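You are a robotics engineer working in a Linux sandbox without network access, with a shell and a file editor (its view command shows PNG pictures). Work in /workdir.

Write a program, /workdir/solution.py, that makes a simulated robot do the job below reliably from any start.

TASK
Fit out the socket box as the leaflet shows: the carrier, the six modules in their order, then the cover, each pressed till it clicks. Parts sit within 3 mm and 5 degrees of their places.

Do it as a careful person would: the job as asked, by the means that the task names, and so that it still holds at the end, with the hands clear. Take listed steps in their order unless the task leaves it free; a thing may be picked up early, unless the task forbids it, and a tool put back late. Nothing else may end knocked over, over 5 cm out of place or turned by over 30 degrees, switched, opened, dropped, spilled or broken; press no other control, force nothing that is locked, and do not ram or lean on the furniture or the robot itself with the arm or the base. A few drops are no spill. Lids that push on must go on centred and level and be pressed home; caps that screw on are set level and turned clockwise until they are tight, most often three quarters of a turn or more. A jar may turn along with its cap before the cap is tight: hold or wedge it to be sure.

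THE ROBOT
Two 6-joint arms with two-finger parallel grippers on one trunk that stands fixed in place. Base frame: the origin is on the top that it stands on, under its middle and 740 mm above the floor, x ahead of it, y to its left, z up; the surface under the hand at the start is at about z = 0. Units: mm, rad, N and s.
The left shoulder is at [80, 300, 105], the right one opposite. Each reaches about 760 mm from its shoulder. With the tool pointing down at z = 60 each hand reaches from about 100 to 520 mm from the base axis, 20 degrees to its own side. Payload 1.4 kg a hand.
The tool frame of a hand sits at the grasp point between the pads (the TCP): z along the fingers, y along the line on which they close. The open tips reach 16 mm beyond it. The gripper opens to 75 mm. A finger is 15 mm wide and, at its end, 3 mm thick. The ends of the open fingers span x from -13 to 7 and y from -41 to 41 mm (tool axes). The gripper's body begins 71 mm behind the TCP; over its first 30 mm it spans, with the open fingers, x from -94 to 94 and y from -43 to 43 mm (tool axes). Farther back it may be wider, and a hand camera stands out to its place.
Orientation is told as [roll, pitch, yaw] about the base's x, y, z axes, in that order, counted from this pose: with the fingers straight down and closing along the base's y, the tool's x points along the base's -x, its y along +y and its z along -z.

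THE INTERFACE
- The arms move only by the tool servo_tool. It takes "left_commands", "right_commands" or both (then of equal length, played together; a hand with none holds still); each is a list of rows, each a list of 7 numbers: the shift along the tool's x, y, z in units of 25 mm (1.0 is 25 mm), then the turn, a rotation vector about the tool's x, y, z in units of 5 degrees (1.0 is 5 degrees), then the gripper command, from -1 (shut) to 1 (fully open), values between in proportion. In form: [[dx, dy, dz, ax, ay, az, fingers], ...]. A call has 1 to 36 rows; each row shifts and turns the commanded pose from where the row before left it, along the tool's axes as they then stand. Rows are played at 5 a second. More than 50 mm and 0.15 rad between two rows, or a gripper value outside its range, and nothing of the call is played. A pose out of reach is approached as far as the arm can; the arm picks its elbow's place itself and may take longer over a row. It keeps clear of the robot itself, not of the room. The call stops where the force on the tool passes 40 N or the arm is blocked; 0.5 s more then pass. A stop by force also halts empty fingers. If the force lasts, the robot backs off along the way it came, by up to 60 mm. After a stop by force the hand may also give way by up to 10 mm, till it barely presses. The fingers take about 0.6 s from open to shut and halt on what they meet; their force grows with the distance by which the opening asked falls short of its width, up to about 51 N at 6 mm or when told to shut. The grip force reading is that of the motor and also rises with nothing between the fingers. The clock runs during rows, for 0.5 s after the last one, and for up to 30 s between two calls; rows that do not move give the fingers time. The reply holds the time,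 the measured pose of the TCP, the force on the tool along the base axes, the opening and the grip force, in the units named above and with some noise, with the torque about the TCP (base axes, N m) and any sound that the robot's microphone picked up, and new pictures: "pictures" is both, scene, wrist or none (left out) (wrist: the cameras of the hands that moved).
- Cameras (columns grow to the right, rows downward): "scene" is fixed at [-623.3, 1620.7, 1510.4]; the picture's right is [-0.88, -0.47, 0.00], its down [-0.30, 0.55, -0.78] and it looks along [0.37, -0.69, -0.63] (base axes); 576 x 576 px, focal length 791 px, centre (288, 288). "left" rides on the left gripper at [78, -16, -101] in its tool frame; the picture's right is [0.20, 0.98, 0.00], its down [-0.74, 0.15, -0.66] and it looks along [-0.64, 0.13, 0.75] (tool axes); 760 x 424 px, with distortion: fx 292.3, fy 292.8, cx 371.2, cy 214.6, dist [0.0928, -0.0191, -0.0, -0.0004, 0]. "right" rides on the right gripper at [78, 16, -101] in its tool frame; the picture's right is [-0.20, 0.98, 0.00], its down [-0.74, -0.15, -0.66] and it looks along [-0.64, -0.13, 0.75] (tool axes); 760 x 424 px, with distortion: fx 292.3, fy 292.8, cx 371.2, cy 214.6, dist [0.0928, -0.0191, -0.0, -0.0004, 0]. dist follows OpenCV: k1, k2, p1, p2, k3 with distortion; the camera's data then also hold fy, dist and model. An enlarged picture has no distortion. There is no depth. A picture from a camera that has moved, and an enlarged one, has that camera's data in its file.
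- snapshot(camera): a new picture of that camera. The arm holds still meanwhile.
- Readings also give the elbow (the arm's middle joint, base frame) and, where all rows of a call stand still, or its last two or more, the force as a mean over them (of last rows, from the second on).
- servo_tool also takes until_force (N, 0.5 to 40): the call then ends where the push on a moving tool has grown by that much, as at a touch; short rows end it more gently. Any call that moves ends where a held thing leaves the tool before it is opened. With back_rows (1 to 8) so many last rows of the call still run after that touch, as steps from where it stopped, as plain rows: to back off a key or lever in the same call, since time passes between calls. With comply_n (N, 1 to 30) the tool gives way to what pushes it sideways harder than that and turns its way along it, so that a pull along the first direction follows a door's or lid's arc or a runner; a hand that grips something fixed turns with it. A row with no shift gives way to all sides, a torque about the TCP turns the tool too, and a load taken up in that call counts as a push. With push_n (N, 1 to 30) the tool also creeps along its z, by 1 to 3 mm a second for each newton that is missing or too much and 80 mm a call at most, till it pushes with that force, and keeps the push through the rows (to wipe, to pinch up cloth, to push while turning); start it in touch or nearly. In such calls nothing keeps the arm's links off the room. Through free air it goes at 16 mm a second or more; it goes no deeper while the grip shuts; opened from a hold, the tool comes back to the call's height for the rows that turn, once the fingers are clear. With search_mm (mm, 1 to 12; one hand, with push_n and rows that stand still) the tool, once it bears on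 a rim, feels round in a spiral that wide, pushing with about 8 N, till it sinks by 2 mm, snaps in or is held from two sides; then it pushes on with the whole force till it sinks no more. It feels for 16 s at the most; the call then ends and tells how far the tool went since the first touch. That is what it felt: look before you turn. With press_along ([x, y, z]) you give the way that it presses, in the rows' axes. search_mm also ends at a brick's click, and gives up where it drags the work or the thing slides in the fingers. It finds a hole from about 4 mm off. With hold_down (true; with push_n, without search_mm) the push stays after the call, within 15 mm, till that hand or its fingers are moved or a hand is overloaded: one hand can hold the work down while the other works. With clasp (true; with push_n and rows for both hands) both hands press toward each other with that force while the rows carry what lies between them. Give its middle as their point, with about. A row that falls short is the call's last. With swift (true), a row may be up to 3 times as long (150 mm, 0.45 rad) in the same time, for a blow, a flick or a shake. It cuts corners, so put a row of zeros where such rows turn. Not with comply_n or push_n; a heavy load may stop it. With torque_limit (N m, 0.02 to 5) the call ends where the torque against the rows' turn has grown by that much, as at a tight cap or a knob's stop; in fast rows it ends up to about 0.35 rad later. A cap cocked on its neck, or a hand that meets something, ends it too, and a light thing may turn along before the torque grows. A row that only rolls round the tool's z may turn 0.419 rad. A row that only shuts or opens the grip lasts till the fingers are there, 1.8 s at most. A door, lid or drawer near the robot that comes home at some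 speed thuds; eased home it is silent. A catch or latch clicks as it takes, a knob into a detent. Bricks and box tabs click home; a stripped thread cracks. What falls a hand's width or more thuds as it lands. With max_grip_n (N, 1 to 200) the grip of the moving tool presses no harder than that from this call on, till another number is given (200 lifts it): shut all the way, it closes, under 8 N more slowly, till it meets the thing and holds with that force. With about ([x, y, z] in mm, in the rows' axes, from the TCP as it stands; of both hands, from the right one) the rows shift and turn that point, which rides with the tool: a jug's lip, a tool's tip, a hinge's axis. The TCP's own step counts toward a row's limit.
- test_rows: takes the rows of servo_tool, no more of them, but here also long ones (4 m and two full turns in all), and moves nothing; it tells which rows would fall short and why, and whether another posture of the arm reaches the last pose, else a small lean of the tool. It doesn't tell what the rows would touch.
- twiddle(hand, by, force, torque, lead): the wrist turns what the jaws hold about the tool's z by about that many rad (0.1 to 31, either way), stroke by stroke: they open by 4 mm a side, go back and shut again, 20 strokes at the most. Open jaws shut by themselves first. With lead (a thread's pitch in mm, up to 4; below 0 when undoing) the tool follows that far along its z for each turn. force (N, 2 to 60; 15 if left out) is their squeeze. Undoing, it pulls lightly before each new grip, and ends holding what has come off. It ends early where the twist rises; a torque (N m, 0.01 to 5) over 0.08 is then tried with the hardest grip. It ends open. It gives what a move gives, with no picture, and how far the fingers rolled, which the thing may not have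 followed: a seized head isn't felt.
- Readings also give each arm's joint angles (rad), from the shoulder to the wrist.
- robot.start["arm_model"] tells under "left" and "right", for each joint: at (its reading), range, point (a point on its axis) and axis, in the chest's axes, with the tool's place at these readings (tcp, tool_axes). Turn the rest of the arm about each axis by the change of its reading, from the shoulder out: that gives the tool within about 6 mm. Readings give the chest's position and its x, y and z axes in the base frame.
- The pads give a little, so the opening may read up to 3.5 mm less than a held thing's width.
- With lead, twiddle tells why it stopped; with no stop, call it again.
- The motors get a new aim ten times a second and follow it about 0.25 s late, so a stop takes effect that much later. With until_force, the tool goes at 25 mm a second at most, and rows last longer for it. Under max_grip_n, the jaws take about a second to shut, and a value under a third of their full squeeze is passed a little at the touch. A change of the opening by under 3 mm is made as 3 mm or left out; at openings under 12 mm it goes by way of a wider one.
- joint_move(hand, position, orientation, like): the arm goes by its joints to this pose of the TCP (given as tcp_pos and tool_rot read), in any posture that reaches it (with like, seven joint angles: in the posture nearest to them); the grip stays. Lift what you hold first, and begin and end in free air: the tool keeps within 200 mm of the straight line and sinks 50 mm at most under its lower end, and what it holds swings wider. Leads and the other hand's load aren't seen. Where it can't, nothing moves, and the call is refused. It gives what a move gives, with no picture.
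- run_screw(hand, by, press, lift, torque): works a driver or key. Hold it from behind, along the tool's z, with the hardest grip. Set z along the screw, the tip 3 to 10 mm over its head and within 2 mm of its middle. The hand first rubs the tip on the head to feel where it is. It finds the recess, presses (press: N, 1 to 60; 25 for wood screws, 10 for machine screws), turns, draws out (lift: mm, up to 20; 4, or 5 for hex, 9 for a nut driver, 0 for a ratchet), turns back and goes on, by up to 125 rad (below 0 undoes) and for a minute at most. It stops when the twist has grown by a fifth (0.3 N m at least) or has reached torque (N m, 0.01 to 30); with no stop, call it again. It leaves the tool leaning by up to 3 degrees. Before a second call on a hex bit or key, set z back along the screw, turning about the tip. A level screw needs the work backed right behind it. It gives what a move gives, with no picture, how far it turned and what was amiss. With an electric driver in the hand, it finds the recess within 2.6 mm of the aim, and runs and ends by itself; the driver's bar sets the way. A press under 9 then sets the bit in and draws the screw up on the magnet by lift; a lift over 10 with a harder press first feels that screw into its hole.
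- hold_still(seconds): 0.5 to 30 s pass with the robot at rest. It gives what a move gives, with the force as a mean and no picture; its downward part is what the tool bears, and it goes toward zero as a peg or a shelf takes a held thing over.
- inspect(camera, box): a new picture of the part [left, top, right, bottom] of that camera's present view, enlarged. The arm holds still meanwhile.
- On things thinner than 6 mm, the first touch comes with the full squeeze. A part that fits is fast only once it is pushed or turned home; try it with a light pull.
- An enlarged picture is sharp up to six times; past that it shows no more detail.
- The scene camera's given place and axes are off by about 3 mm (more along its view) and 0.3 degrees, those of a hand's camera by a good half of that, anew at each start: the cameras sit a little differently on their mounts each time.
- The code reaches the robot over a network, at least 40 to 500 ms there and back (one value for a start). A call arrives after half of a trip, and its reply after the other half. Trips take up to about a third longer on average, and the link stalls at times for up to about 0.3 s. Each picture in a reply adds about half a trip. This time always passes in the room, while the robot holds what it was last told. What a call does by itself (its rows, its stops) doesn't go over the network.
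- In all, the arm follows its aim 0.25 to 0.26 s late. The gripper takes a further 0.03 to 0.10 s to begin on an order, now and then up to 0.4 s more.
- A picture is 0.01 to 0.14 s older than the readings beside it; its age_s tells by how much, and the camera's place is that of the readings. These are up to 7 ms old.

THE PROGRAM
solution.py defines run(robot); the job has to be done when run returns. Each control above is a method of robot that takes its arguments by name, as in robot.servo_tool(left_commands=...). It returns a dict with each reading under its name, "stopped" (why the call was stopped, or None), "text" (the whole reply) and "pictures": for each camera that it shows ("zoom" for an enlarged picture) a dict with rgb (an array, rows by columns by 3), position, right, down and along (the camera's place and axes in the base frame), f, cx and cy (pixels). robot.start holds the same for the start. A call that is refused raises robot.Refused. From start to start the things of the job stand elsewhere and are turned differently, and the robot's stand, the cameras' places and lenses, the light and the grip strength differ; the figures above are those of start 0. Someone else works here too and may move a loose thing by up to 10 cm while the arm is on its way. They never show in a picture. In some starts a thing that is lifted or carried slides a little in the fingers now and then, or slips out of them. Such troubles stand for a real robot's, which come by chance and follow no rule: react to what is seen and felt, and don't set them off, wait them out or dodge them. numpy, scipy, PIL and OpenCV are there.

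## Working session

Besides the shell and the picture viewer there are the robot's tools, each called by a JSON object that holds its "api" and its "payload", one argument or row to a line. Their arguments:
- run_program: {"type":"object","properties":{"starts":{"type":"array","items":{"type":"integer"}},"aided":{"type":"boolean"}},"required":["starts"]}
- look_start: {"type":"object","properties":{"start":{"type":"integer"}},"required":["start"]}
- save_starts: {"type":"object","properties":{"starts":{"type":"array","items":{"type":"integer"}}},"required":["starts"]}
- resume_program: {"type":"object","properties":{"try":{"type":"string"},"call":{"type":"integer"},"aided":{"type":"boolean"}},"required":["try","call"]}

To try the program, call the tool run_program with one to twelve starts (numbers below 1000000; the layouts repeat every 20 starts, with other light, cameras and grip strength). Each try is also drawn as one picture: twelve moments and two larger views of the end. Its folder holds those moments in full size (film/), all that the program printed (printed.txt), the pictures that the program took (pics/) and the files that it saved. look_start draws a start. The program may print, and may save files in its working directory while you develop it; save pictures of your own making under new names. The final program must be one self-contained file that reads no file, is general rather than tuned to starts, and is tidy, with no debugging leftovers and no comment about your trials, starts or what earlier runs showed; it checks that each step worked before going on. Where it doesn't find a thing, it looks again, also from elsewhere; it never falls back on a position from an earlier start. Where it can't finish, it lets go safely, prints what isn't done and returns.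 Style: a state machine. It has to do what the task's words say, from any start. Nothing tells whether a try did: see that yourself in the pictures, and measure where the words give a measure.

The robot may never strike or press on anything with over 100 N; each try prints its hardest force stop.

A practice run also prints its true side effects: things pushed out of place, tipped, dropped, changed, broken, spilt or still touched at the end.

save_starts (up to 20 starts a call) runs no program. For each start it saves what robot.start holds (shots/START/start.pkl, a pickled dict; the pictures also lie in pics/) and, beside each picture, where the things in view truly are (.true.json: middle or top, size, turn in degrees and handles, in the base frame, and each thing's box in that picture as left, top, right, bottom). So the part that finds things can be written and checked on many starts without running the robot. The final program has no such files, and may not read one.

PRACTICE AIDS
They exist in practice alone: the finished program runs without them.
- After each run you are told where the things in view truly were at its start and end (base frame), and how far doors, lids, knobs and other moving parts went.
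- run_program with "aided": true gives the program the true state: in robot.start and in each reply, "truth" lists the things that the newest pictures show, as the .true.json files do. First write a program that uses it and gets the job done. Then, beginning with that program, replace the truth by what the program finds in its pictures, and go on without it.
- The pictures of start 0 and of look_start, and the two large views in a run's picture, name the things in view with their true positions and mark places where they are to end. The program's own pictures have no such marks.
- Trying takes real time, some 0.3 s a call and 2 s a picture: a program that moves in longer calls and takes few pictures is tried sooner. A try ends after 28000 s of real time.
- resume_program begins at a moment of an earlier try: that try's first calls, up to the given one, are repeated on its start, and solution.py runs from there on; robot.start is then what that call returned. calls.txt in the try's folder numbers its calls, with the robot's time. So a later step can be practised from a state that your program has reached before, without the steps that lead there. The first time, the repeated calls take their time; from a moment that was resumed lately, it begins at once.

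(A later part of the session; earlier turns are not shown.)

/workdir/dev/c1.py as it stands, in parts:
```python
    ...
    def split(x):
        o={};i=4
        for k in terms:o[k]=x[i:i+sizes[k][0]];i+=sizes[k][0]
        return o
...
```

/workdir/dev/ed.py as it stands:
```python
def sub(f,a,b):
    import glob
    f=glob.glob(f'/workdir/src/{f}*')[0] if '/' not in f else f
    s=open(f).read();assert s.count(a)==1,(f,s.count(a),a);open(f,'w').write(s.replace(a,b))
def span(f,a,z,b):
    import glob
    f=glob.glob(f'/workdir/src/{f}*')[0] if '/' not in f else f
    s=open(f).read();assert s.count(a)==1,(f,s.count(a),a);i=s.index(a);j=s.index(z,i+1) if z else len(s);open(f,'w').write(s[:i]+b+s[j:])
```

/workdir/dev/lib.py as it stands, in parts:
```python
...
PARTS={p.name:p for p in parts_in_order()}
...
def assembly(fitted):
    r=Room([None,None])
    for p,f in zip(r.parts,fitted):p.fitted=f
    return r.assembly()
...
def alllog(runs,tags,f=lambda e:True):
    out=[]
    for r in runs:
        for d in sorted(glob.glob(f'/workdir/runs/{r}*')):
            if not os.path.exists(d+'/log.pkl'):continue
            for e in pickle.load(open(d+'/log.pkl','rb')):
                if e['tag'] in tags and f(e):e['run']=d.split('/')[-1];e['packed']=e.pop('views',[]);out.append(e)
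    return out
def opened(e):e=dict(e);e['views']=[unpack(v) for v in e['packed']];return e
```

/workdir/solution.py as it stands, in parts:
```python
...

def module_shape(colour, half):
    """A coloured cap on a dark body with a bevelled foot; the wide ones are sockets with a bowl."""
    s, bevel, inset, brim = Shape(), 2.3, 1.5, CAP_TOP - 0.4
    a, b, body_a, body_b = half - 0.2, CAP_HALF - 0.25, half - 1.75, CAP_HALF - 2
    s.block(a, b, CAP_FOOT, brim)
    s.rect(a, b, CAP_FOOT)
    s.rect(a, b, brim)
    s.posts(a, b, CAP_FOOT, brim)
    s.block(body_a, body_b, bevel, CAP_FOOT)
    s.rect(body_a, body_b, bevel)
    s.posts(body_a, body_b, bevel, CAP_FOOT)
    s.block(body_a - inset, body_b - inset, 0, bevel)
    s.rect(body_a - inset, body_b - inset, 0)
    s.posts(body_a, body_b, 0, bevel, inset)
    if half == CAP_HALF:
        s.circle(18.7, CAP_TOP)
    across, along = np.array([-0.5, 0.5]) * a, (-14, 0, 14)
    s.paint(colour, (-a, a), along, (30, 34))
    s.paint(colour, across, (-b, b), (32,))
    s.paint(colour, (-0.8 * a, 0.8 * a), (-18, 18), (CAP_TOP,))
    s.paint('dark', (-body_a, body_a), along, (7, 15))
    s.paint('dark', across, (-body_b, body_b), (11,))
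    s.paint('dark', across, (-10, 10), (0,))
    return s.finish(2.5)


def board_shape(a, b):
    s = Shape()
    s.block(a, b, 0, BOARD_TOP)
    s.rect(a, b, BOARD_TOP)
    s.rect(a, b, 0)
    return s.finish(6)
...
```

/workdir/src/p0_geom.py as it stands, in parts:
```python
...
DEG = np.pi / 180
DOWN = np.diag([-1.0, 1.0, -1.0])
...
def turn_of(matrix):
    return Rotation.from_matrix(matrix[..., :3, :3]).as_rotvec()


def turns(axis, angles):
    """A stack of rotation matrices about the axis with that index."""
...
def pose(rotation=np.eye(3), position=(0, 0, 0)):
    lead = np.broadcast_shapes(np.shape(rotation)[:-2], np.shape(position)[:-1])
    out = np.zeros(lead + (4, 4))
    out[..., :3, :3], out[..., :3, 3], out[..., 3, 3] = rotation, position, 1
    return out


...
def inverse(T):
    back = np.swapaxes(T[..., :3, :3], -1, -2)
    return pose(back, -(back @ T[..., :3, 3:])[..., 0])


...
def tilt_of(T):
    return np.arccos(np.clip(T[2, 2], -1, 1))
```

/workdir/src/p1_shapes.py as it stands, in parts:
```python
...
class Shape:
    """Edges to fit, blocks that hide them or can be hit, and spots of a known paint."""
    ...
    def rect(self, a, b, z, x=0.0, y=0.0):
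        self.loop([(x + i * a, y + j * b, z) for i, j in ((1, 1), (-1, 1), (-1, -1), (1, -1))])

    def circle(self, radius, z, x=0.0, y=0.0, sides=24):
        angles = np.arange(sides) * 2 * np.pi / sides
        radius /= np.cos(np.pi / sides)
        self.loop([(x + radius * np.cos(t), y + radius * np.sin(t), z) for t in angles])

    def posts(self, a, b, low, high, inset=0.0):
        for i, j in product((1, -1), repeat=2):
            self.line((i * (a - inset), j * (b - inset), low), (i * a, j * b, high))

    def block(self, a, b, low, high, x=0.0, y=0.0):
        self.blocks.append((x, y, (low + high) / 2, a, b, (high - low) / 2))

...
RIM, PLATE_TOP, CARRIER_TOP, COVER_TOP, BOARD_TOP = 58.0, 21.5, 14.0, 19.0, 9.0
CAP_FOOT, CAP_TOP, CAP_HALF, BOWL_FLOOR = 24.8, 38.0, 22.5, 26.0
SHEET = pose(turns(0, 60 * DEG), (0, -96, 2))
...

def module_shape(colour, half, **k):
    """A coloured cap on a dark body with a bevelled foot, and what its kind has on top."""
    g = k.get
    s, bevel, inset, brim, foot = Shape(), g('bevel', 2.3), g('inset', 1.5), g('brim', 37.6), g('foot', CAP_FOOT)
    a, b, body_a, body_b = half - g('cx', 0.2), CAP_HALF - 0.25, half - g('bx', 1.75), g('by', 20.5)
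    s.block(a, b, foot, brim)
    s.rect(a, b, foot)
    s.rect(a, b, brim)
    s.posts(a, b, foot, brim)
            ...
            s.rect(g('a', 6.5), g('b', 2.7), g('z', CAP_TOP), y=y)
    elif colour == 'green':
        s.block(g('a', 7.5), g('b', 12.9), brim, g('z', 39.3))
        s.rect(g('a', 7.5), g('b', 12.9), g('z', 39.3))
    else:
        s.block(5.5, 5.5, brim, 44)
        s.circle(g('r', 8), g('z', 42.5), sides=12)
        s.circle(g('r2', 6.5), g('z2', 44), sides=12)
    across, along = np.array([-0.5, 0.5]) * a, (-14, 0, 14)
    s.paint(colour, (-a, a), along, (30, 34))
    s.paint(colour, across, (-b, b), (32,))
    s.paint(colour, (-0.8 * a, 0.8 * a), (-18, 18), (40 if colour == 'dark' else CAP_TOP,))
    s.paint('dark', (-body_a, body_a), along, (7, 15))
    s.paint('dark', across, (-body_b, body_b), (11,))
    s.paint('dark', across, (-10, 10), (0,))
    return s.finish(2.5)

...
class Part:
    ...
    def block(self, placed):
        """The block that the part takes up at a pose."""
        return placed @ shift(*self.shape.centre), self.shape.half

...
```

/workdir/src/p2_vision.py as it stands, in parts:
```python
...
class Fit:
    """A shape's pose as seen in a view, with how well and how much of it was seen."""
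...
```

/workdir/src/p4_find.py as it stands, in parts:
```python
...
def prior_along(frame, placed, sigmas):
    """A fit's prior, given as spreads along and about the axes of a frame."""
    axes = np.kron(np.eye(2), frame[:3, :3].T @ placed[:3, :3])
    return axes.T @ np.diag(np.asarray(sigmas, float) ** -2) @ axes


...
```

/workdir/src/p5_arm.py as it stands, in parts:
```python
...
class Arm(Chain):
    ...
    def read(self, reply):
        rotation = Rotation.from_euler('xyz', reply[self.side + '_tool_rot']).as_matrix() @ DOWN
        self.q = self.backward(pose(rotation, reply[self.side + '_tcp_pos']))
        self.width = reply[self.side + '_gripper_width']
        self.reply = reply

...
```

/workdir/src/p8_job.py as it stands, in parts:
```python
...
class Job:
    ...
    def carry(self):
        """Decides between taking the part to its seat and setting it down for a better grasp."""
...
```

```bash
cd /workdir && cat dev/hooks.py dev/x3.py dev/lib.py dev/ed.py dev/show.py dev/tru.py; ls dev runs
```

```text
import pickle as _pk,time as _tm,re as _re,copy as _cp
np.set_printoptions(precision=1,suppress=True,linewidth=190)
cv2.setNumThreads(1)
K6=np.array([1,1,1,57.3,57.3,57.3]);LOG=[];_T0=_tm.process_time();TR={};NC=[0];PL=[]
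def say(*a):print(f'[{NC[0]} {_tm.process_time()-_T0:.0f}]',*a,file=_LF,flush=True)
_LF=open('log.txt','w')
def tname(n):return n.split()[-1] if n in('socket box','socket strip leaflet') else n.split()[1]+'board' if 'board' in n else n.split()[0]
def ttruth(r):return {tname(t['name']):t for t in r.get('truth') or []}
def keep(**k):LOG.append(k)
class Spy:
    def __init__(s,r):s.r=r;s.start=r.start;s.Refused=r.Refused;TR.update(ttruth(r.start))
    def __getattr__(s,n):
        if n[0]=='_':raise AttributeError(n)
        def call(**k):
            try:o=getattr(s.r,n)(**k)
            except s.Refused as e:say('REFUSED',n,e);raise
            NC[0]+=1;TR.update(ttruth(o))
            extra=[l for l in o['text'].split('\n') if not _re.match(r'(time|left_|right_|chest|(left|right) joints allow)',l)]
            if n in('servo_tool','joint_move') and (extra or o['stopped']):say('TEXT',o['stopped'],' | '.join(extra)[:300])
            return o
        return call
def packview(v):
    d=dict(v.__dict__);d['screens']=[];d['arm']=v.arm and v.arm.side;d['image']=cv2.imencode('.jpg',np.clip(v.image,0,255).round().astype(np.uint8),[1,97,cv2.IMWRITE_JPEG_SAMPLING_FACTOR,cv2.IMWRITE_JPEG_SAMPLING_FACTOR_444])[1]
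    for k in('blocked','behind_fingers'):
        if d.get(k) is not None:d[k]=cv2.imencode('.png',d[k])[1]
    return d
def vs(part,P):
    t=TR.get(part.name.split()[0])
    return f"{carry(P,part.shape.centre)-t['centre']} tilt {tilt_of(P)/DEG:.0f}/{t['tilt']} yaw {(yaw_of(P)/DEG-t['yaw']+90)%180-90:.0f}" if t and P is not None else ''
def report(job):
    room=job.room
    for n,P,c in[('box',room.box,np.array([0,0,29.])),('leaflet',room.leaflet,np.array([0,0,133.]))]+[('moduleboard' if s.half[0]<120 else 'coverboard',P,s.centre) for P,s in room.boards]:
        t=TR.get(n)
        if t:say(n,carry(P,c)-t['centre'],f'yaw {(yaw_of(P)/DEG-t["yaw"]+180)%360-180:.1f}')
    say('missing',[p.name for p in room.parts if p.pose is None])
    for a in job.arms:say(a.side,a.calibration[:6]/DEG,a.calibration[9:15]*K6,a.calibration[15:]*K6)
def _note(job,tag,*w):
    arm=job.arm;room=job.room
    off=lambda:step_between(room.box@job.part.seat,arm.tool@inverse(arm.grasp))*K6
    if tag in('study','watch','hold','box'):
        part,m,P,views,guess=w
        keep(tag=tag,n=NC[0],part=part.name,m=m,P=P,guess=guess,views=[packview(v) for v in views],tool=arm and arm.tool,fitted=[p.fitted for p in room.parts],box=room.box,truth=dict(TR),width=arm and arm.width)
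        if P is None:return say(tag,part.name,'no view')
        d=step_between(guess,P,part.shape.centre if tag!='box' else part.seat[:3,3]+26*EZ)*K6
        say(tag,part.name.split()[0],f'{m:.2f}',d if tag!='study' else '',vs(part,P) if tag in('study','watch') else f'inhand {carry(inverse(arm.tool)@P,part.shape.centre)} {(inverse(arm.tool)@P)[1,:3]*57.3}' if tag=='hold' else '')
    elif tag=='sight':
        if not w[0]:say('BADSIGHT',w[1].view.arm.side,f'{w[1].edges:.2f} {w[1].seen:.2f}');keep(tag='box',n=NC[0],part='carrier',m=w[1].edges,P=w[1].pose,guess=room.box,views=[packview(w[1].view)],fitted=[0]*8,truth=dict(TR))
    elif tag=='survey':keep(tag=tag,views=[packview(v) for v in w[0]],truth=dict(TR),parts=[p.pose for p in room.parts],box=room.box,leaflet=room.leaflet,cal=[a.calibration for a in job.arms]);report(job)
    elif tag=='choice':g=job.plan.grasps.poses[job.choice];say('CHOICE',job.part.name,arm.side,f'cost {w[0]:.1f} lean {np.arccos(-g[2,2])/DEG:.0f} tool tilt {np.arccos(-(job.part.pose@g)[2,2])/DEG:.0f} seat',job.plan.seating[job.arms.index(arm),job.choice])
    elif tag in('over','lowered','pushed'):say(tag,*w,off() if arm.held else '','F',arm.reply[arm.side+'_wrist_force'],'w',arm.width)
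    elif tag=='verify':say(tag,w[0]*K6,*w[1:])
    else:say(tag,*w)
Job.note=_note
def dump():_pk.dump(LOG,open('log.pkl','wb'))
def checkpoint(job,name):
    r=job.robot;job.robot=None
    for a in job.arms:a.robot=None;a.reply={k:v for k,v in a.reply.items() if k!='pictures'};a.lens.image=None
    _pk.dump((job,name,NC[0],TR,r.start['pictures']['scene']),open(f'ck{NC[0]}.pkl','wb'));job.robot=r
    for a in job.arms:a.robot=r
def restore(robot,path):
    job,name,NC[0],tr,scene=_pk.load(open(path,'rb'));TR.update(tr);job.robot=robot
    robot.start=dict(robot.start,pictures={'scene':scene})
    for a in job.arms:a.robot=robot
    return job,getattr(job,name)
def tr(job,part=None):
    job.robot.snapshot(camera=job.arm.side);t=TR[(part or job.part).name.split()[0]];b=TR['box']
    d=turns(2,-b['yaw']*DEG)@(np.array(t['centre'])-b['centre']);say('  TRUE',d[:2],t['foot_top_z'],'tilt',t['tilt'],'yaw',(t['yaw']-b['yaw']+90)%180-90,'box',b['centre'],b['yaw'])
def judge(job):
    for cam in('scene',):job.robot.snapshot(camera=cam)
    if 'box' not in TR:return
    b=TR['box'];out=[]
    for p in job.room.parts:
        t=TR[p.name.split()[0]];d=turns(2,-b['yaw']*DEG)@(np.array(t['centre'])-b['centre'])-p.seat[:3,3]
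        dz=t['foot_top_z'][0]-(52 if p.name=='carrier' else 58 if p.frame else 42);yaw=(t['yaw']-b['yaw']+90)%180-90
        if length(d[:2])>2.2 or abs(dz)>1.1 or abs(yaw)>2 or t['tilt']>2:out.append(f'{p.name} {d[:2]} {dz} yaw {yaw} tilt {t["tilt"]}')
    print('JUDGE',out or 'ok',''.join(str(int(p.fitted)) for p in job.room.parts),'states',CNT)
CNT={}
def loop(job,state,stop,n=80,fails=4):
    try:
        for k in range(n):
            say('==',state.__name__,job.part.name if job.part and state.__name__ in('verify','press') else '')
            if state.__name__ in('survey','search','set_down','insert','tap','pick'):CNT[state.__name__]=CNT.get(state.__name__,0)+1
            if job.surveyed:checkpoint(job,state.__name__)
            try:state=state()
            except Interrupted as e:
                say('INTERRUPTED',e);print(NC[0],state.__name__,str(e)[:90]);fails-=1;state=job.recover if fails>0 else None
            if state is None or stop(job,state):break
    finally:dump()
import sys as _sy,types as _ty
_m=_sy.modules['sol']=_ty.ModuleType('sol')
for _k,_v in list(globals().items()):
    if isinstance(_v,type) and _v.__module__=='<run_path>':_v.__module__='sol';setattr(_m,_k,_v)
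def run(robot):
    job=Job(Spy(robot));loop(job,job.survey,lambda job,state:False,150,8);job.finish();judge(job)
import os,glob,json,pickle,time,sys
os.environ['OMP_NUM_THREADS']=os.environ['OPENBLAS_NUM_THREADS']='1'
for _f in sorted(glob.glob('/workdir/src/p*.py')): exec(compile(open(_f).read(),_f,'exec'))
cv2.setNumThreads(1)
np.set_printoptions(precision=2,suppress=True,linewidth=190)
LAY=[0,1,2,6,7,9,11,12,13,19]
def truth(s):
    T={}
    for c in('scene','left','right'):
        for t in json.load(open(f'/workdir/shots/{s%20}/pics/000_{c}.true.json'))['things']:
            n=t['name'];T[n.split()[-1] if n in('socket box','socket strip leaflet') else n.split()[1]+'board' if 'board' in n else n.split()[0]]=t
    return T
def szooms(s): return dict(zip(['box','carrier','cover','board','leaflet'],sorted(glob.glob(f'/workdir/runs/008_start{s}/pics/*zoom.png'))))
def loadpic(f):
    p=json.load(open(f[:-4]+'.json'));p['rgb']=cv2.imread(f)[:,:,::-1].copy();return p
def loadpng(f): return View.of(loadpic(f))
def bgr(v,sc=1): return cv2.resize(np.clip(v.image[:,:,::-1],0,255).astype(np.uint8),None,fx=sc,fy=sc,interpolation=cv2.INTER_CUBIC if sc>=1 else cv2.INTER_AREA)
def draw(v,m,T,sc=1,im=None,col=(0,255,0)):
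    if im is None: im=bgr(v,sc)
    X=inverse(v.camera)@T
    ok=~m.hides(m.points,inverse(X)[:3,3])
    for p,d in zip(m.points[ok],m.tangents[ok]):
        P=carry(X,np.array([p-d*.7,p+d*.7]))
        if P[0,2]<20:continue
        a,b=(v.project(P)+.5)*sc-.5
        if abs(a).max()<5000: cv2.line(im,tuple((a*16).astype(int)),tuple((b*16).astype(int)),col,1,cv2.LINE_AA,4)
    return im
def label(im,t,y=14): cv2.putText(im,t,(3,y),0,0.45,(0,0,0),3);cv2.putText(im,t,(3,y),0,0.45,(0,255,255),1);return im
def grid(ims,cols):
    h=max(i.shape[0] for i in ims);w=max(i.shape[1] for i in ims);m=np.zeros((-(-len(ims)//cols)*h,cols*w,3),np.uint8)
    for k,i in enumerate(ims):m[k//cols*h:k//cols*h+i.shape[0],k%cols*w:k%cols*w+i.shape[1]]=i
    return m
def loadlog(run):
    L=[e for e in pickle.load(open(f'/workdir/runs/{run}/log.pkl','rb')) if 'pic' in e]
    for e in L:e['pic']['rgb']=cv2.imdecode(e['pic']['rgb'],1)
    return L
def bundle(make,D,obs,reaches,prior=(30,30,30,.2,.2,.2),quiet=False):
    """obs: [view,pose]; fits the dims in D"""
    D=dict(D);free=list(D);n=len(free)
    for reach in reaches:
        m=make(**D);dP=[]
        cnt=None
        ends=lambda m:np.array(m.lines)
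        E0=ends(m);sp=None
        # per-point line index and fraction
        li=[];fr=[];k=0
        for j,(a,b) in enumerate(m.lines):
            c=1
            t=(m.points[k]-a)@(b-a)/((b-a)@(b-a));c=int(round(.5/t))
            li+=[j]*c;fr+=[(i+.5)/c for i in range(c)];k+=c
        li=np.array(li);fr=np.array(fr)[:,None]
        for k in free:
            dE=(ends(make(**{**D,k:D[k]+.001}))-E0)/.001;dP.append(dE[li,0]*(1-fr)+dE[li,1]*fr)
        dP=np.array(dP);A=np.eye(n)*.3;b=np.zeros(n);sc=[]
        for o in obs:
            f=Fit(o[0],m,o[1],prior,[reach,reach],False);o[1]=f.pose;sc.append(f.edges)
            r,Jp=f.misses();Jd=(dP[:,f.index]*Jp[:,:3]).sum(2).T
            s=max(reach/o[0].grain(f.pose[:3,3]),.9);w=np.sqrt(f.strength/(1+(r/(.7*s))**2))/s
            Jp=np.vstack([Jp*w[:,None],np.diag(1/np.array(prior))]);Jd=np.vstack([Jd*w[:,None],np.zeros((6,n))]);r=np.r_[r*w,np.zeros(6)]
            Q,_=np.linalg.qr(Jp);Jd-=Q@(Q.T@Jd);r=r-Q@(Q.T@r);A+=Jd.T@Jd;b+=Jd.T@r
        for k,x in zip(free,-np.linalg.solve(A,b)):D[k]+=x
    sd=np.sqrt(np.diag(np.linalg.inv(A)))
    print(' '.join(f'{k}={D[k]:.2f}({e:.2f})' for k,e in zip(free,sd)),'scores',np.percentile(sc,[0,10,50,90]))
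    return D
def read_pose(r,side): return pose(Rotation.from_euler('xyz',r[side+'_tool_rot']).as_matrix()@DOWN,r[side+'_tcp_pos'])
def mount(side,s=0):
    st=pickle.load(open(f'/workdir/shots/{s%20}/start.pkl','rb'));return inverse(read_pose(st,side))@View.of(st['pictures'][side]).camera
MOUNT={s:mount(s) for s in('left','right')}
def handview(p,side,w):
    v=View.of(p);T=v.camera@inverse(MOUNT[side]);v.block([carry(T,h) for h in finger_hulls(w)+[body_hull()]],2.5);v.side=side;v.q=Chain(side).backward(T);return v
def sweepviews(run,n=16):
    fs=sorted(glob.glob(f'/workdir/runs/{run}/pics/*left.png')+glob.glob(f'/workdir/runs/{run}/pics/*right.png'))
    return [handview(loadpic(f),'left' if 'left' in f else 'right',0) for f in fs if '/000_' not in f][:n]
def unpack(d):
    v=View.__new__(View);v.screens=[];v.__dict__.update(d);v.image=cv2.imdecode(d['image'],1).astype(np.float32)
    for k in('blocked','behind_fingers'):
        if d.get(k) is not None:setattr(v,k,cv2.imdecode(d[k],0))
    return v
def runlog(run,tags=None):
    L=[e for e in pickle.load(open(f'/workdir/runs/{run}/log.pkl','rb')) if tags is None or e['tag'] in tags]
    for e in L:e['views']=[unpack(v) for v in e.get('views',[])]
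    return L
PARTS={p.name:p for p in parts_in_order()}
K6=np.array([1,1,1,57.3,57.3,57.3])
def assembly(fitted):
    r=Room([None,None])
    for p,f in zip(r.parts,fitted):p.fitted=f
    return r.assembly()
def shown(e,k=0,sc=1,raw=False):
    v=e['views'][k];m=assembly(e['fitted']) if e['tag']=='box' else PARTS[e['part']].shape
    im=bgr(v,sc)
    if not raw:
        b=cv2.resize(v.blocked,im.shape[1::-1])>0;im[b]=im[b]*.7+np.array([0,0,40])
        if e['P'] is not None:draw(v,m,e['P'],sc,im)
    return label(im,f"{e['n']} {e['tag']} {e['part']} {e['m']:.2f}")
sys.modules['sol']=sys.modules['__main__']
def ck(run,n):return pickle.load(open(f'/workdir/runs/{run}/ck{n}.pkl','rb'))[0]
def alllog(runs,tags,f=lambda e:True):
    out=[]
    for r in runs:
        for d in sorted(glob.glob(f'/workdir/runs/{r}*')):
            if not os.path.exists(d+'/log.pkl'):continue
            for e in pickle.load(open(d+'/log.pkl','rb')):
                if e['tag'] in tags and f(e):e['run']=d.split('/')[-1];e['packed']=e.pop('views',[]);out.append(e)
    return out
def opened(e):e=dict(e);e['views']=[unpack(v) for v in e['packed']];return e
def sub(f,a,b):
    import glob
    f=glob.glob(f'/workdir/src/{f}*')[0] if '/' not in f else f
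    s=open(f).read();assert s.count(a)==1,(f,s.count(a),a);open(f,'w').write(s.replace(a,b))
def span(f,a,z,b):
    import glob
    f=glob.glob(f'/workdir/src/{f}*')[0] if '/' not in f else f
    s=open(f).read();assert s.count(a)==1,(f,s.count(a),a);i=s.index(a);j=s.index(z,i+1) if z else len(s);open(f,'w').write(s[:i]+b+s[j:])
exec(open('/workdir/dev/lib.py').read())
run=sys.argv[1];ns=[int(a) for a in sys.argv[2].split(',')];mode=sys.argv[3] if len(sys.argv)>3 else 'o'
L=[e for e in pickle.load(open(f'/workdir/runs/{run}/log.pkl','rb')) if e.get('n') in ns]
ims=[]
for e in L:
    e['views']=[unpack(v) for v in e['views']]
    for k in range(len(e['views'])):
        for m in mode:ims.append(cv2.convertScaleAbs(shown(e,k,0.8,m=='r'),None,1.35))
cv2.imwrite('/workdir/pics/a.png',grid(ims,2 if len(ims)<5 or mode=='ro' else 3))
exec(open('/workdir/dev/lib.py').read())
run=sys.argv[1];lo,hi=int(sys.argv[2]),int(sys.argv[3])
for e in pickle.load(open(f'/workdir/runs/{run}/log.pkl','rb')):
    if lo<=e.get('n',-1)<=hi and e['tag']!='box':
        t=e['truth'][e['part'].split()[0]];b=e['truth']['box'];p=PARTS[e['part']]
        d=turns(2,-b['yaw']*DEG)@(np.array(t['centre'])-b['centre'])-p.seat[:3,3]
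        print(e['n'],e['tag'],e['part'],'true',d[:2],t['foot_top_z'],t['size'],'tilt',t['tilt'],'yaw',(t['yaw']-b['yaw']+90)%180-90,'est',step_between(e['box']@p.seat,e['P'],p.shape.centre)*K6)
dev:
bund.py
c1.py
c2.py
dump.py
e1.py
e2.py
e3.py
e4.py
e5.py
ed.py
guard.py
hooks.py
kin.py
lib.py
show.py
tru.py
v1.py
v2.py
v3.py
v4.py
vis0.py
x1.py
x2.py
x3.py
xm.py

runs:
002_start1
003_start15
004_start15
005_start15
006_start15
007_start15
008_start0
008_start1
008_start11
008_start12
008_start13
008_start19
008_start2
008_start6
008_start7
008_start9
009_start13
010_start1
010_start12
010_start6
010_start9
011_start1
011_start12
012_start21
012_start29
013_start21
013_start29
014_start21
014_start32
015_start1
015_start2
016_start0
016_start2
017_start0
017_start2
018_start0
018_start2
019_start1
019_start3
019_start4
019_start5
019_start6
019_start7
```

```bash
cd /workdir && cat > /tmp/e.py <<'EOF'
exec(open('/workdir/dev/ed.py').read())
span('p1','def module_shape(colour, half, **k):','    across, along = np.array','''def module_shape(colour, half):
    """A coloured cap on a dark body with a bevelled foot, and what its kind has on top."""
    s, bevel, inset, brim = Shape(), 2.25, 1.5, 37.75
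    a, b, body_a, body_b = half - 0.27, CAP_HALF - 0.25, half - 1.8, 20.5
    s.block(a, b, CAP_FOOT, brim)
    s.rect(a, b, CAP_FOOT)
    s.rect(a, b, brim)
    s.posts(a, b, CAP_FOOT, brim)
    s.block(body_a, body_b, bevel, CAP_FOOT)
    s.rect(body_a, body_b, bevel)
    s.posts(body_a, body_b, bevel, CAP_FOOT)
    s.block(body_a - inset, body_b - inset, 0, bevel)
    s.rect(body_a - inset, body_b - inset, 0)
    s.posts(body_a, body_b, 0, bevel, inset)
    if half == CAP_HALF:
        s.circle(18.75, CAP_TOP)
    elif colour == 'dark':
        s.block(8.8, 18.95, brim, 39.9)
        s.rect(8.8, 18.95, 39.9)
        s.rect(4.1, 1.6, 40.4)
    elif colour == 'yellow':
        for y in (9, -9):
            s.rect(6.6, 2.8, 38.15, y=y)
    elif colour == 'green':
        s.block(7.7, 13.05, brim, 39.3)
        s.rect(7.7, 13.05, 39.3)
    else:
        s.block(5.5, 5.5, brim, 44)
        s.circle(8, 42.7, sides=12)
        s.circle(6.5, 44.2, sides=12)
''')
sub('p1','= 24.8, 38.0, 22.5, 26.0','= 24.7, 38.0, 22.5, 26.0')
EOF
python3 /tmp/e.py; grep -h lowered runs/018*/log.txt runs/019*/log.txt | awk '{$1="";$2="";print}' | head -70; cat dev/v4.py | head -40
```

```text
  lowered False [ 0.3 0.6 2. 0.3 -0.1 0.1] F [0.3, -0.5, 5.4] w 50.8
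  lowered False [ 0.5 0.5 2.1 0.2 -0.2 -0. ] F [6.1, 7.5, 5.7] w 44.0
  lowered False [ 1.6 1. 13. 0.4 0.9 0.3] F [1.8, 2.6, 8.5] w 44.0
  lowered False [ 0.8 0.6 6.8 0.4 0.3 -0. ] F [2.5, 2.1, 10.6] w 44.0
  lowered False [-0.9 0.7 7. 0.4 0.8 -0. ] F [3.4, 4.0, 8.7] w 44.0
  lowered False [ 0.1 1.6 7.3 0.5 0.2 -0. ] F [2.9, 3.3, 9.7] w 44.0
  lowered False [ 0.9 2.2 0.6 0.4 -0. -0. ] F [-0.4, 1.6, 3.4] w 44.3
  lowered False [-1.2 -0.5 1.5 0.1 0.3 0.1] F [1.3, -1.7, 4.1] w 58.9
  lowered False [ 0.5 0.1 1.2 -0.2 -0.1 0.1] F [0.2, 0.2, 1.9] w 50.8
  lowered False [-1.1 -0.3 1.1 0.1 0.1 0.1] F [0.4, 0.2, 5.2] w 44.1
  lowered False [ 0.3 0.5 6.8 0.3 0.1 -0.2] F [3.3, 2.8, 9.3] w 44.1
  lowered False [-0. -2.5 19. -0.1 -2.9 -0.1] F [-11.3, -4.8, 15.4] w 44.1
  lowered False [ 0.9 -0.2 7.6 0.3 -0.4 -0.1] F [1.8, 2.4, 8.1] w 44.1
  lowered False [-0.3 0.1 7.6 0.3 -0.3 -0.1] F [4.3, 4.1, 7.4] w 43.8
  lowered False [-1.3 1.1 8.8 0.6 -0.4 0.1] F [3.1, 2.6, 6.3] w 44.1
  lowered False [-0.1 -0.5 1.8 -0.2 -0.2 -0.1] F [1.1, 2.1, 4.1] w 44.1
  lowered False [ 0.2 -0.8 1.8 -0.4 0.1 -0.1] F [3.5, -4.0, 4.1] w 59.1
  lowered False [-0.5 -0.2 1.4 0.1 -0. -0.1] F [4.0, -3.5, 4.3] w 50.7
  lowered False [-1.1 0.3 1.6 -0. 0.3 0.2] F [2.2, 0.5, 2.5] w 44.1
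  lowered False [-0.9 2.1 12.3 0.1 -0.5 0.2] F [3.3, 2.3, 11.9] w 43.7
  lowered False [-4.1 0.7 2.8 0.1 0.7 -0.1] F [2.4, 1.4, 5.1] w 44.5
  lowered False [ 0.1 0.3 23.5 -0.1 -1.8 0.4] F [2.9, 1.3, 11.3] w 44.1
  lowered False [-1.7 -0.3 13. -0.3 -0.8 0.1] F [3.2, 3.9, 9.8] w 44.1
  lowered False [-0.7 0.9 8.9 -0.3 -0.5 0.1] F [2.7, 2.9, 8.3] w 44.1
  lowered False [-2.2 -1.3 8.6 -1. 0.3 -0.3] F [2.9, -1.4, 5.7] w 44.1
  lowered False [-1.1 -1.2 2.6 -0.3 0. -0.2] F [5.6, 7.2, 6.5] w 44.1
  lowered False [-1.2 -0. 0.5 0.1 0.5 0.1] F [1.6, -1.1, 3.0] w 50.9
  lowered False [ 0.7 0.8 1.4 -0. -0.1 -0.1] F [1.1, -0.4, 3.1] w 44.2
  lowered False [-0.9 0. 6.1 -0. 0.2 0.1] F [3.5, -2.1, 8.1] w 44.2
  lowered False [ 0.1 0.5 7.2 0.2 -0. -0.2] F [1.3, 0.2, 8.7] w 43.8
  lowered False [-0.1 1. 6.8 0.4 0.1 0.1] F [2.3, -2.9, 10.4] w 43.8
  lowered False [-0.4 1. 6.2 0.2 -0. -0. ] F [1.7, -1.8, 10.2] w 43.8
  lowered False [ 1. 1. 1.5 0.2 0.1 -0.2] F [1.6, -0.7, 5.5] w 44.2
  lowered False [ 0.3 -0.1 1.2 0.2 0.1 -0.2] F [1.2, -2.2, 5.7] w 59.2
  lowered False [ 0.5 -0.6 2.7 -0.3 -0.2 0. ] F [0.8, 0.8, 6.1] w 50.8
  lowered False [-0. -0.1 2. -0.1 -0.1 0.1] F [-0.2, 0.3, 5.9] w 44.2
  lowered False [-0.5 -0.7 8.4 -0.2 0.2 -0. ] F [4.3, 0.2, 9.7] w 43.9
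  lowered False [ 0.1 -0.4 7.4 -0. -0.2 -0. ] F [2.9, -0.8, 10.2] w 43.9
  lowered False [-0.5 -0.8 7.3 -0.2 -0.2 -0. ] F [3.2, -1.0, 11.0] w 43.9
  lowered False [-1. 0.3 7.9 0.1 -0.3 0.1] F [1.9, -0.8, 9.2] w 43.9
  lowered False [-0.3 -1. 2.7 -0.4 -0.1 0. ] F [2.1, 0.0, 4.7] w 44.2
  lowered False [ 0. -0.2 1.5 0.1 -0.3 -0.1] F [1.0, 0.1, 4.9] w 59.1
  lowered False [-0.2 0.5 1.8 0.2 -0. -0.1] F [4.5, -6.4, 6.0] w 50.7
  lowered False [-0.1 0.8 1.4 0.2 0.2 -0. ] F [1.1, 3.4, 5.9] w 43.9
  lowered False [ 0.7 -0.1 7.2 -0.3 -0.6 -0. ] F [2.7, -4.0, 7.3] w 43.9
  lowered False [ 1. 0.8 7.7 0.3 -0.2 0.2] F [1.7, 1.5, 9.2] w 43.9
  lowered False [ 0.2 1.8 7.8 0.5 -0.1 0.1] F [4.9, 2.5, 8.4] w 43.9
  lowered False [-0.1 1.1 8.2 0. 0.2 0.1] F [3.7, 2.7, 7.1] w 43.9
  lowered False [ 0.2 0.7 2.5 0.3 0.1 -0.1] F [4.3, 3.5, 5.4] w 44.2
  lowered False [ 0.8 0.9 0.5 0.3 -0.1 -0.1] F [4.1, 1.4, 3.2] w 59.2
exec(open('/workdir/dev/lib.py').read())
L=alllog(['018','019'],['watch'],lambda e:e['P'] is not None and tilt_of(e['P'])<.06 and e['m']>.68 and e['P'][2,3]<20)
ims=[]
for n in('black','yellow','green','blue'):
    E=[e for e in L if e['part'].startswith(n)]
    for e in E[::max(1,len(E)//5)][:5]:
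        v=opened(e)['views'][0];xs,ys=np.arange(-20,20,.125),np.arange(-24,24,.125)
        g=np.dstack([*np.meshgrid(xs,ys,indexing='ij'),np.full((len(xs),len(ys)),38.)])
        im=np.clip(sample(v.image,v.pixels(carry(e['P'],g)))[...,::-1]*(2 if n=='black' else 1.2),0,255).astype(np.uint8).copy()
        for k in range(-20,21,5):cv2.line(im,(0,(k+20)*8),(6,(k+20)*8),(0,255,0));cv2.line(im,((k+24)*8,0),((k+24)*8,6),(0,255,0))
        eye=carry(inverse(e['P']),v.camera[:3,3])-(0,0,38)
        ims.append(label(im,f'{eye[:2]/eye[2]}',310))
cv2.imwrite('/workdir/pics/a.png',grid(ims,5))grep: runs/018*/log.txt: No such file or directory
```

```bash
cd /workdir && cat > dev/h1.py <<'EOF'
exec(open('/workdir/dev/lib.py').read())
np.set_printoptions(precision=1,suppress=True,linewidth=190)
L=alllog(sys.argv[1].split(','),['hold'],lambda e:e['part'].split()[0] in sys.argv[2].split(','))
last=None
for e in L:
    e=opened(e);v=e['views'][0];p=PARTS[e['part']];tool=e['tool']
    v.screens=[(assembly(e['fitted']),e['box'])]
    f=Fit(v,p.shape,e['P'],prior_along(tool,e['P'],(4,2,3,.03,.15,.03)),(3,2,1.3,.8,.5))
    key=(e['run'],e['part'])
    if key!=last:print(*key)
    last=key
    h=lambda P:f"{carry(inverse(tool)@P,np.zeros(3))} {turn_of(inverse(tool)@P@pose(DOWN@turns(2,0 if (inverse(tool)@P)[1,1]>0 else np.pi)))[...]*57.3 if 0 else np.degrees(np.arcsin((inverse(tool)@P)[:2,2]))}"
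    t=e['truth'][e['part'].split()[0]]
    print('  ',e['n'],f"{e['m']:.2f}",h(e['P']),'| new',f"{f.merit:.2f}",h(f.pose),'tilt',f"{tilt_of(f.pose)/DEG:.1f}",t['tilt'])
EOF
python3 dev/h1.py 019_start1,019_start3,019_start4 black,yellow,green,blue
```

```text
019_start1 black rocker
   218 0.70 [-30.2  -0.2  11.9] [89.7 -0.3] | new 0.73 [-30.7  -0.3  12.4] [89.8 -0. ] tilt 105.1 106
   220 0.67 [-30.2  -0.1  12. ] [89.2 -0.5] | new 0.71 [-30.6  -0.2  12.4] [89.1 -0.4] tilt 84.6 86
   239 0.73 [-10.   -0.2  43.3] [23.9 -0.3] | new 0.55 [-11.5  -0.3  42.8] [27.8 -0.1] tilt 73.7 85
   241 0.84 [-13.7  -0.1  40.6] [32.1 -0.5] | new 0.79 [-15.4   0.   39. ] [35.9 -0.5] tilt 12.5 17
   258 0.67 [ 2.  -0.3 44. ] [-0.3 -0.7] | new 0.67 [ 2.1 -0.2 44.1] [-0.3 -0.6] tilt 1.3 1
   260 0.69 [ 2.  -0.2 43.8] [ 0.2 -0.9] | new 0.70 [ 2.  -0.1 43.9] [ 0.2 -0.7] tilt 0.8 1
   278 0.71 [ 1.3 -0.8 44.6] [-0.1 -0.1] | new 0.72 [ 1.3 -0.8 44.8] [-0.1  0.2] tilt 0.6 0
   280 0.67 [ 1.3 -0.8 44.7] [-0.5  0. ] | new 0.70 [ 1.3 -1.  44.9] [-0.5  0.4] tilt 1.4 1
   302 0.79 [13.  -0.  42.5] [-20.7  -0.5] | new 0.74 [12.9 -0.2 43.5] [-21.2  -0.3] tilt 1.5 0
   305 0.76 [13.2  0.1 42.2] [-21.   -0.6] | new 0.78 [13.1 -0.2 43.4] [-21.7  -0.4] tilt 1.0 1
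   311 0.73 [13.8  0.4 41.7] [-21.5  -1.1] | new 0.77 [13.3 -0.1 43.2] [-21.9  -0.5] tilt 0.7 1
   317 0.75 [13.4  0.2 41.8] [-21.1  -0.9] | new 0.78 [13.1 -0.2 43.4] [-21.9  -0.4] tilt 0.9 2
019_start1 yellow charger
   343 0.62 [-24.6  -0.5  28.6] [60.1  0.3] | new 0.63 [-24.4  -0.4  28.4] [59.9  0.1] tilt 85.6 85
   345 0.80 [-24.9  -0.5  28.9] [60.6  0. ] | new 0.83 [-24.7  -0.5  28.6] [60.4  0. ] tilt 11.0 11
   367 0.53 [ 0.9 -0.7 42.3] [0.4 0.2] | new 0.55 [ 1.1 -0.7 42. ] [0.3 0.4] tilt 1.3 1
   369 0.52 [ 0.8 -0.9 42.6] [0.2 0.5] | new 0.55 [ 0.9 -0.8 42.5] [0.1 0.6] tilt 0.8 1
   387 0.78 [13.9 -0.2 42.3] [-21.3  -0.2] | new 0.81 [13.9 -0.3 42.3] [-20.9  -0.2] tilt 0.9 0
   390 0.72 [14.2 -0.2 41.9] [-21.7   0.1] | new 0.76 [14.2 -0.2 41.9] [-21.2  -0.3] tilt 0.4 1
   395 0.71 [14.5 -0.1 41.6] [-21.9   0. ] | new 0.75 [14.3 -0.2 41.9] [-21.4  -0.3] tilt 0.7 2
   410 0.71 [14.2 -0.3 42. ] [-21.9   0.1] | new 0.76 [14.1 -0.3 42.2] [-21.3  -0.2] tilt 1.1 2
019_start1 green pilot light
   442 0.83 [ 9.1 -0.4 43.7] [-9.3  0.1] | new 0.74 [ 9.1 -0.4 43.9] [-9.1  0. ] tilt 0.3 0
   445 0.76 [ 9.4 -0.6 43.5] [-10.4   0.2] | new 0.79 [ 9.2 -0.5 43.7] [-9.1  0.2] tilt 0.2 1
   450 0.76 [ 9.2 -0.7 44. ] [-10.1   0.3] | new 0.79 [ 9.1 -0.6 43.8] [-9.2  0.3] tilt 1.9 2
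   461 0.76 [ 9.1 -0.7 44. ] [-10.2   0.4] | new 0.79 [ 9.1 -0.6 43.8] [-9.2  0.3] tilt 1.6 2
019_start1 blue dimmer
   483 0.81 [-18.8  -0.6  37.6] [41.7  0.2] | new 0.80 [-18.5  -0.5  37.6] [41.2  0. ] tilt 86.9 86
   485 0.83 [-19.2  -0.8  40.1] [40.5  0.4] | new 0.85 [-17.8  -0.6  41.8] [37.3 -0.3] tilt 4.5 2
   503 0.52 [ 1.2 -0.3 43.1] [-0.1 -0.6] | new 0.53 [ 1.3 -0.4 43.1] [-0.3 -0.4] tilt 1.0 0
   505 0.53 [ 1.2 -0.4 43.1] [-0.  -0.5] | new 0.52 [ 1.3 -0.4 43. ] [-0.2 -0.4] tilt 1.0 1
   526 0.53 [ 0.8 -0.4 43. ] [ 0.2 -0.4] | new 0.53 [ 0.9 -0.5 43. ] [ 0.  -0.2] tilt 0.7 0
   528 0.56 [ 0.8 -0.5 43. ] [ 0.2 -0.4] | new 0.55 [ 1.  -0.5 42.9] [ 0.  -0.2] tilt 0.3 0
   549 0.56 [ 1.2 -1.  43. ] [-1.8  0.3] | new 0.64 [ 0.9 -1.2 42.9] [-0.   0.9] tilt 1.3 0
   551 0.54 [ 0.9 -1.1 43. ] [-0.3  0.5] | new 0.58 [ 0.9 -1.2 43. ] [-0.3  0.8] tilt 2.4 2
   572 0.79 [ 5.2 -0.4 43.2] [-10.   -0.2] | new 0.82 [ 5.2 -0.3 43.1] [-9.3 -0.2] tilt 0.7 0
   575 0.77 [ 5.3 -0.4 43.1] [-10.5  -0.2] | new 0.80 [ 5.2 -0.4 43.2] [-9.5 -0.2] tilt 0.6 1
   581 0.73 [ 5.4 -0.4 43. ] [-10.6  -0.1] | new 0.77 [ 5.2 -0.5 43.2] [-9.6 -0. ] tilt 1.0 2
   588 0.75 [ 5.3 -0.5 43.2] [-10.5   0. ] | new 0.79 [ 5.2 -0.4 43.2] [-9.6 -0.1] tilt 1.0 2
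019_start3 black rocker
   221 0.85 [-18.5   0.9  37.6] [38.3  0.4] | new 0.88 [-18.6   0.8  37.1] [38.8  0.5] tilt 85.4 85
   223 0.84 [-18.4   0.9  38.4] [36.6  0.5] | new 0.80 [-19.9   1.3  37.4] [39.4 -0.1] tilt 1.6 1
   241 0.79 [ 5.4  0.9 43.1] [-7.5  0.4] | new 0.72 [ 5.4  0.9 43.4] [-8.   0.3] tilt 1.3 1
   244 0.79 [ 5.5  0.9 42.9] [-7.3  0.4] | new 0.79 [ 5.5  0.9 42.9] [-7.2  0.4] tilt 0.4 1
   247 0.77 [ 5.6  0.9 42.7] [-7.3  0.4] | new 0.77 [ 5.5  0.9 42.8] [-7.   0.4] tilt 0.3 1
   250 0.73 [ 6.   1.  42.7] [-8.   0.2] | new 0.76 [ 5.7  0.9 42.9] [-7.5  0.3] tilt 0.3 1
019_start3 yellow charger
   273 0.64 [-13.    1.4  40.8] [32.9 -0.2] | new 0.64 [-13.9   1.7  39.7] [35.1 -0.6] tilt 81.5 86
   277 0.51 [-12.2   1.2  42.4] [30.9 -0.2] | new 0.53 [-11.7   1.2  42. ] [30.5  0. ] tilt 1.9 7
   279 0.68 [-15.8   2.   40.2] [37.4 -1.2] | new 0.53 [-13.5   1.6  40.8] [33.8 -0.7] tilt 1.8 7
   283 0.61 [-16.6   2.6  38.6] [39.8 -2.1] | new 0.61 [-16.9   2.9  37. ] [41.5 -2.4] tilt 4.5 3
   291 0.68 [-15.8   2.2  40.2] [37.3 -1.8] | new 0.71 [-15.6   2.   40. ] [37.2 -1.3] tilt 2.4 2
   308 0.74 [ 6.4  0.9 43.7] [-8.5  0.5] | new 0.74 [ 6.5  1.  43.5] [-8.4  0.2] tilt 0.6 1
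   311 0.79 [ 6.5  1.  43.6] [-8.5  0.3] | new 0.80 [ 6.6  1.  43.4] [-8.4  0.1] tilt 0.9 1
   314 0.77 [ 6.5  1.  43.6] [-8.6  0.3] | new 0.78 [ 6.6  1.  43.4] [-8.5  0.1] tilt 0.5 0
   317 0.74 [ 6.3  1.  43.6] [-8.2  0.3] | new 0.73 [ 6.3  1.  43.5] [-8.   0.1] tilt 0.8 0
019_start3 green pilot light
   338 0.85 [-16.9   1.   38.6] [38.   0.3] | new 0.84 [-17.    1.1  38.5] [38.3  0.1] tilt 73.2 75
   340 0.83 [-19.3   1.4  38.4] [42.  -0.6] | new 0.82 [-20.6   1.1  40. ] [42.  -0.5] tilt 4.5 1
   357 0.72 [ 6.3  1.1 43.9] [-8.3  0.2] | new 0.73 [ 6.3  1.1 43.9] [-8.2  0.1] tilt 0.4 0
   360 0.81 [ 6.4  1.1 44. ] [-8.6  0.2] | new 0.82 [ 6.3  1.1 44.1] [-8.4  0.1] tilt 0.2 0
   363 0.80 [ 6.4  1.1 44. ] [-8.5  0.2] | new 0.80 [ 6.3  1.1 44.1] [-8.4  0.1] tilt 0.3 0
   366 0.77 [ 6.8  1.2 43.8] [-9.1 -0. ] | new 0.60 [ 6.4  1.1 44.1] [-8.5  0. ] tilt 0.4 0
019_start3 blue dimmer
   386 0.82 [-18.1   0.9  36.1] [41.4  0.5] | new 0.81 [-17.9   0.9  36. ] [41.1  0.6] tilt 72.0 71
   388 0.81 [-19.3   0.9  38.5] [41.4  0.2] | new 0.81 [-18.9   1.2  38.5] [40.7 -0.2] tilt 0.6 1
   407 0.80 [ 7.2  1.2 43.7] [-8. -0.] | new 0.83 [ 7.2  1.3 43.7] [-8.  -0.1] tilt 0.4 0
   410 0.72 [ 7.6  1.3 43.8] [-8.9 -0.1] | new 0.66 [ 7.6  1.3 43.8] [-8.8 -0.2] tilt 0.7 0
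   413 0.62 [ 7.2  1.2 43.9] [-8.4  0.1] | new 0.67 [ 7.2  1.2 43.9] [-8.3 -0.1] tilt 0.6 1
   427 0.75 [ 7.5  1.2 43.8] [-8.9 -0. ] | new 0.73 [ 7.3  1.2 43.9] [-8.5 -0.1] tilt 0.5 0
019_start4 black rocker
   307 0.75 [29.2  0.7 28.6] [-61.7  -1. ] | new 0.72 [28.7  0.5 29.5] [-60.5  -1. ] tilt 93.5 94
   309 0.77 [28.1  0.4 30. ] [-57.8  -0.8] | new 0.80 [28.   0.3 30.5] [-58.4  -0.8] tilt 2.1 4
   327 0.75 [ 6.3  0.1 46.5] [-8.2 -0.1] | new 0.72 [ 6.3  0.  46.8] [-8.5 -0.2] tilt 1.7 1
   330 0.80 [ 6.5  0.2 46.5] [-9.1 -0.5] | new 0.76 [ 6.4  0.1 46.8] [-9.3 -0.5] tilt 0.6 1
   333 0.77 [ 6.3  0.1 46.7] [-8.8 -0.3] | new 0.74 [ 6.4  0.1 46.8] [-9.2 -0.4] tilt 0.6 1
   339 0.77 [ 7.8  0.4 46.1] [-11.   -0.7] | new 0.76 [ 8.1  0.4 46.4] [-11.4  -0.9] tilt 3.0 1
   367 0.54 [ 6.3  0.6 43.9] [-6.7 -0.1] | new 0.51 [ 6.3  0.5 43.8] [-6.6  0.1] tilt 2.5 5
   370 0.56 [ 7.2 -0.1 43. ] [-7.4  0.7] | new 0.53 [ 7.5 -0.3 42.3] [-6.8  1. ] tilt 1.2 3
   373 0.52 [ 3.9  1.  42.4] [ 0.3 -0.9] | new 0.50 [ 4.3  1.7 41.8] [-0.7 -2. ] tilt 6.8 4
   382 0.51 [ 8.6  3.9 42.4] [-13.8  -3.1] | new 0.46 [ 8.5  3.8 43.7] [-14.7  -2.9] tilt 15.2 7
019_start4 yellow charger
   454 0.79 [ 6.1  0.2 45.3] [-8.3 -0.3] | new 0.81 [ 6.3  0.2 44.9] [-8.3 -0.5] tilt 0.9 0
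   457 0.72 [ 8.   0.5 44.5] [-11.3  -0.8] | new 0.74 [ 8.1  0.6 44.3] [-11.  -1.] tilt 2.8 0
   461 0.70 [ 7.1  0.5 44.8] [-10.2  -1. ] | new 0.75 [ 7.   0.5 44.8] [-9.8 -1. ] tilt 1.1 3
   466 0.74 [ 8.4  0.8 43.8] [-11.2  -0.9] | new 0.75 [ 7.9  0.8 44.2] [-10.7  -1.2] tilt 0.5 3
   479 0.79 [ 7.2  0.4 44.8] [-10.5  -0.8] | new 0.78 [ 7.2  0.4 44.8] [-10.2  -0.8] tilt 1.2 3
   484 0.69 [ 7.4  0.4 44.8] [-10.7  -0.8] | new 0.71 [ 7.2  0.4 44.8] [-10.2  -0.7] tilt 0.6 3
   489 0.73 [ 7.7  0.5 44.7] [-11.2  -0.9] | new 0.77 [ 7.7  0.4 44.7] [-10.8  -0.8] tilt 0.0 3
019_start4 green pilot light
   511 0.77 [25.1 -0.6 32.6] [-52.    0.5] | new 0.76 [24.9 -0.8 33.1] [-52.2   0.6] tilt 89.4 85
   513 0.60 [25.3 -0.5 32. ] [-52.    0.6] | new 0.67 [24.7 -0.4 32. ] [-48.9   0.6] tilt 2.4 3
   533 0.72 [ 6.  -0.2 44.3] [-7.5  0.3] | new 0.72 [ 6.  -0.2 44.4] [-7.5  0.2] tilt 0.9 0
   536 0.80 [ 6.9 -0.  44.4] [-9.9 -0.1] | new 0.79 [ 6.8 -0.  44.4] [-9.5 -0. ] tilt 1.3 1
   540 0.74 [ 8.3 -0.  44.1] [-11.8  -0. ] | new 0.74 [ 8.4 -0.  43.7] [-11.4  -0. ] tilt 1.3 3
   545 0.77 [ 7.8  0.  43.9] [-11.   -0.2] | new 0.78 [ 6.  -0.1 44.5] [-7.8  0.1] tilt 3.9 4
019_start4 blue dimmer
   574 0.76 [33.  -0.2 12.4] [-89.7   0.2] | new 0.77 [32.9 -0.2 12.6] [-89.8   0.2] tilt 86.4 86
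   576 0.66 [33.  -0.1 12.5] [-89.8   0. ] | new 0.69 [33.  -0.1 12.5] [-90.   0.] tilt 84.9 85
   593 0.78 [28.1  0.  35.2] [-53.8  -0.6] | new 0.64 [27.9  0.1 34.8] [-52.2  -0.4] tilt 87.8 86
   596 0.75 [28.5  0.1 34.5] [-53.6  -0.3] | new 0.73 [28.4 -0.  34.8] [-53.6  -0.3] tilt 0.8 3
   615 0.63 [-5.  -1.1 44.8] [ 9.2 -0.1] | new 0.66 [-4.9 -1.1 44.5] [ 9.7 -0.1] tilt 0.1 0
   618 0.51 [ 3.6 -1.8 43.8] [-5.1  0.9] | new 0.54 [ 3.4 -1.9 44.3] [-5.1  1. ] tilt 14.1 1
   621 0.70 [ 0.  -2.  44.1] [1.5 1.3] | new 0.64 [-0.1 -2.2 44.3] [1.6 1.7] tilt 6.7 15
   627 0.78 [-2.7 -2.  44.4] [5.9 1.3] | new 0.78 [-4.2 -1.3 44.5] [8.9 0.2] tilt 7.1 8
```

```bash
cd /workdir && python3 dev/show.py 019_start4 454,457,615,618 ro
```

```text
(no output)
```

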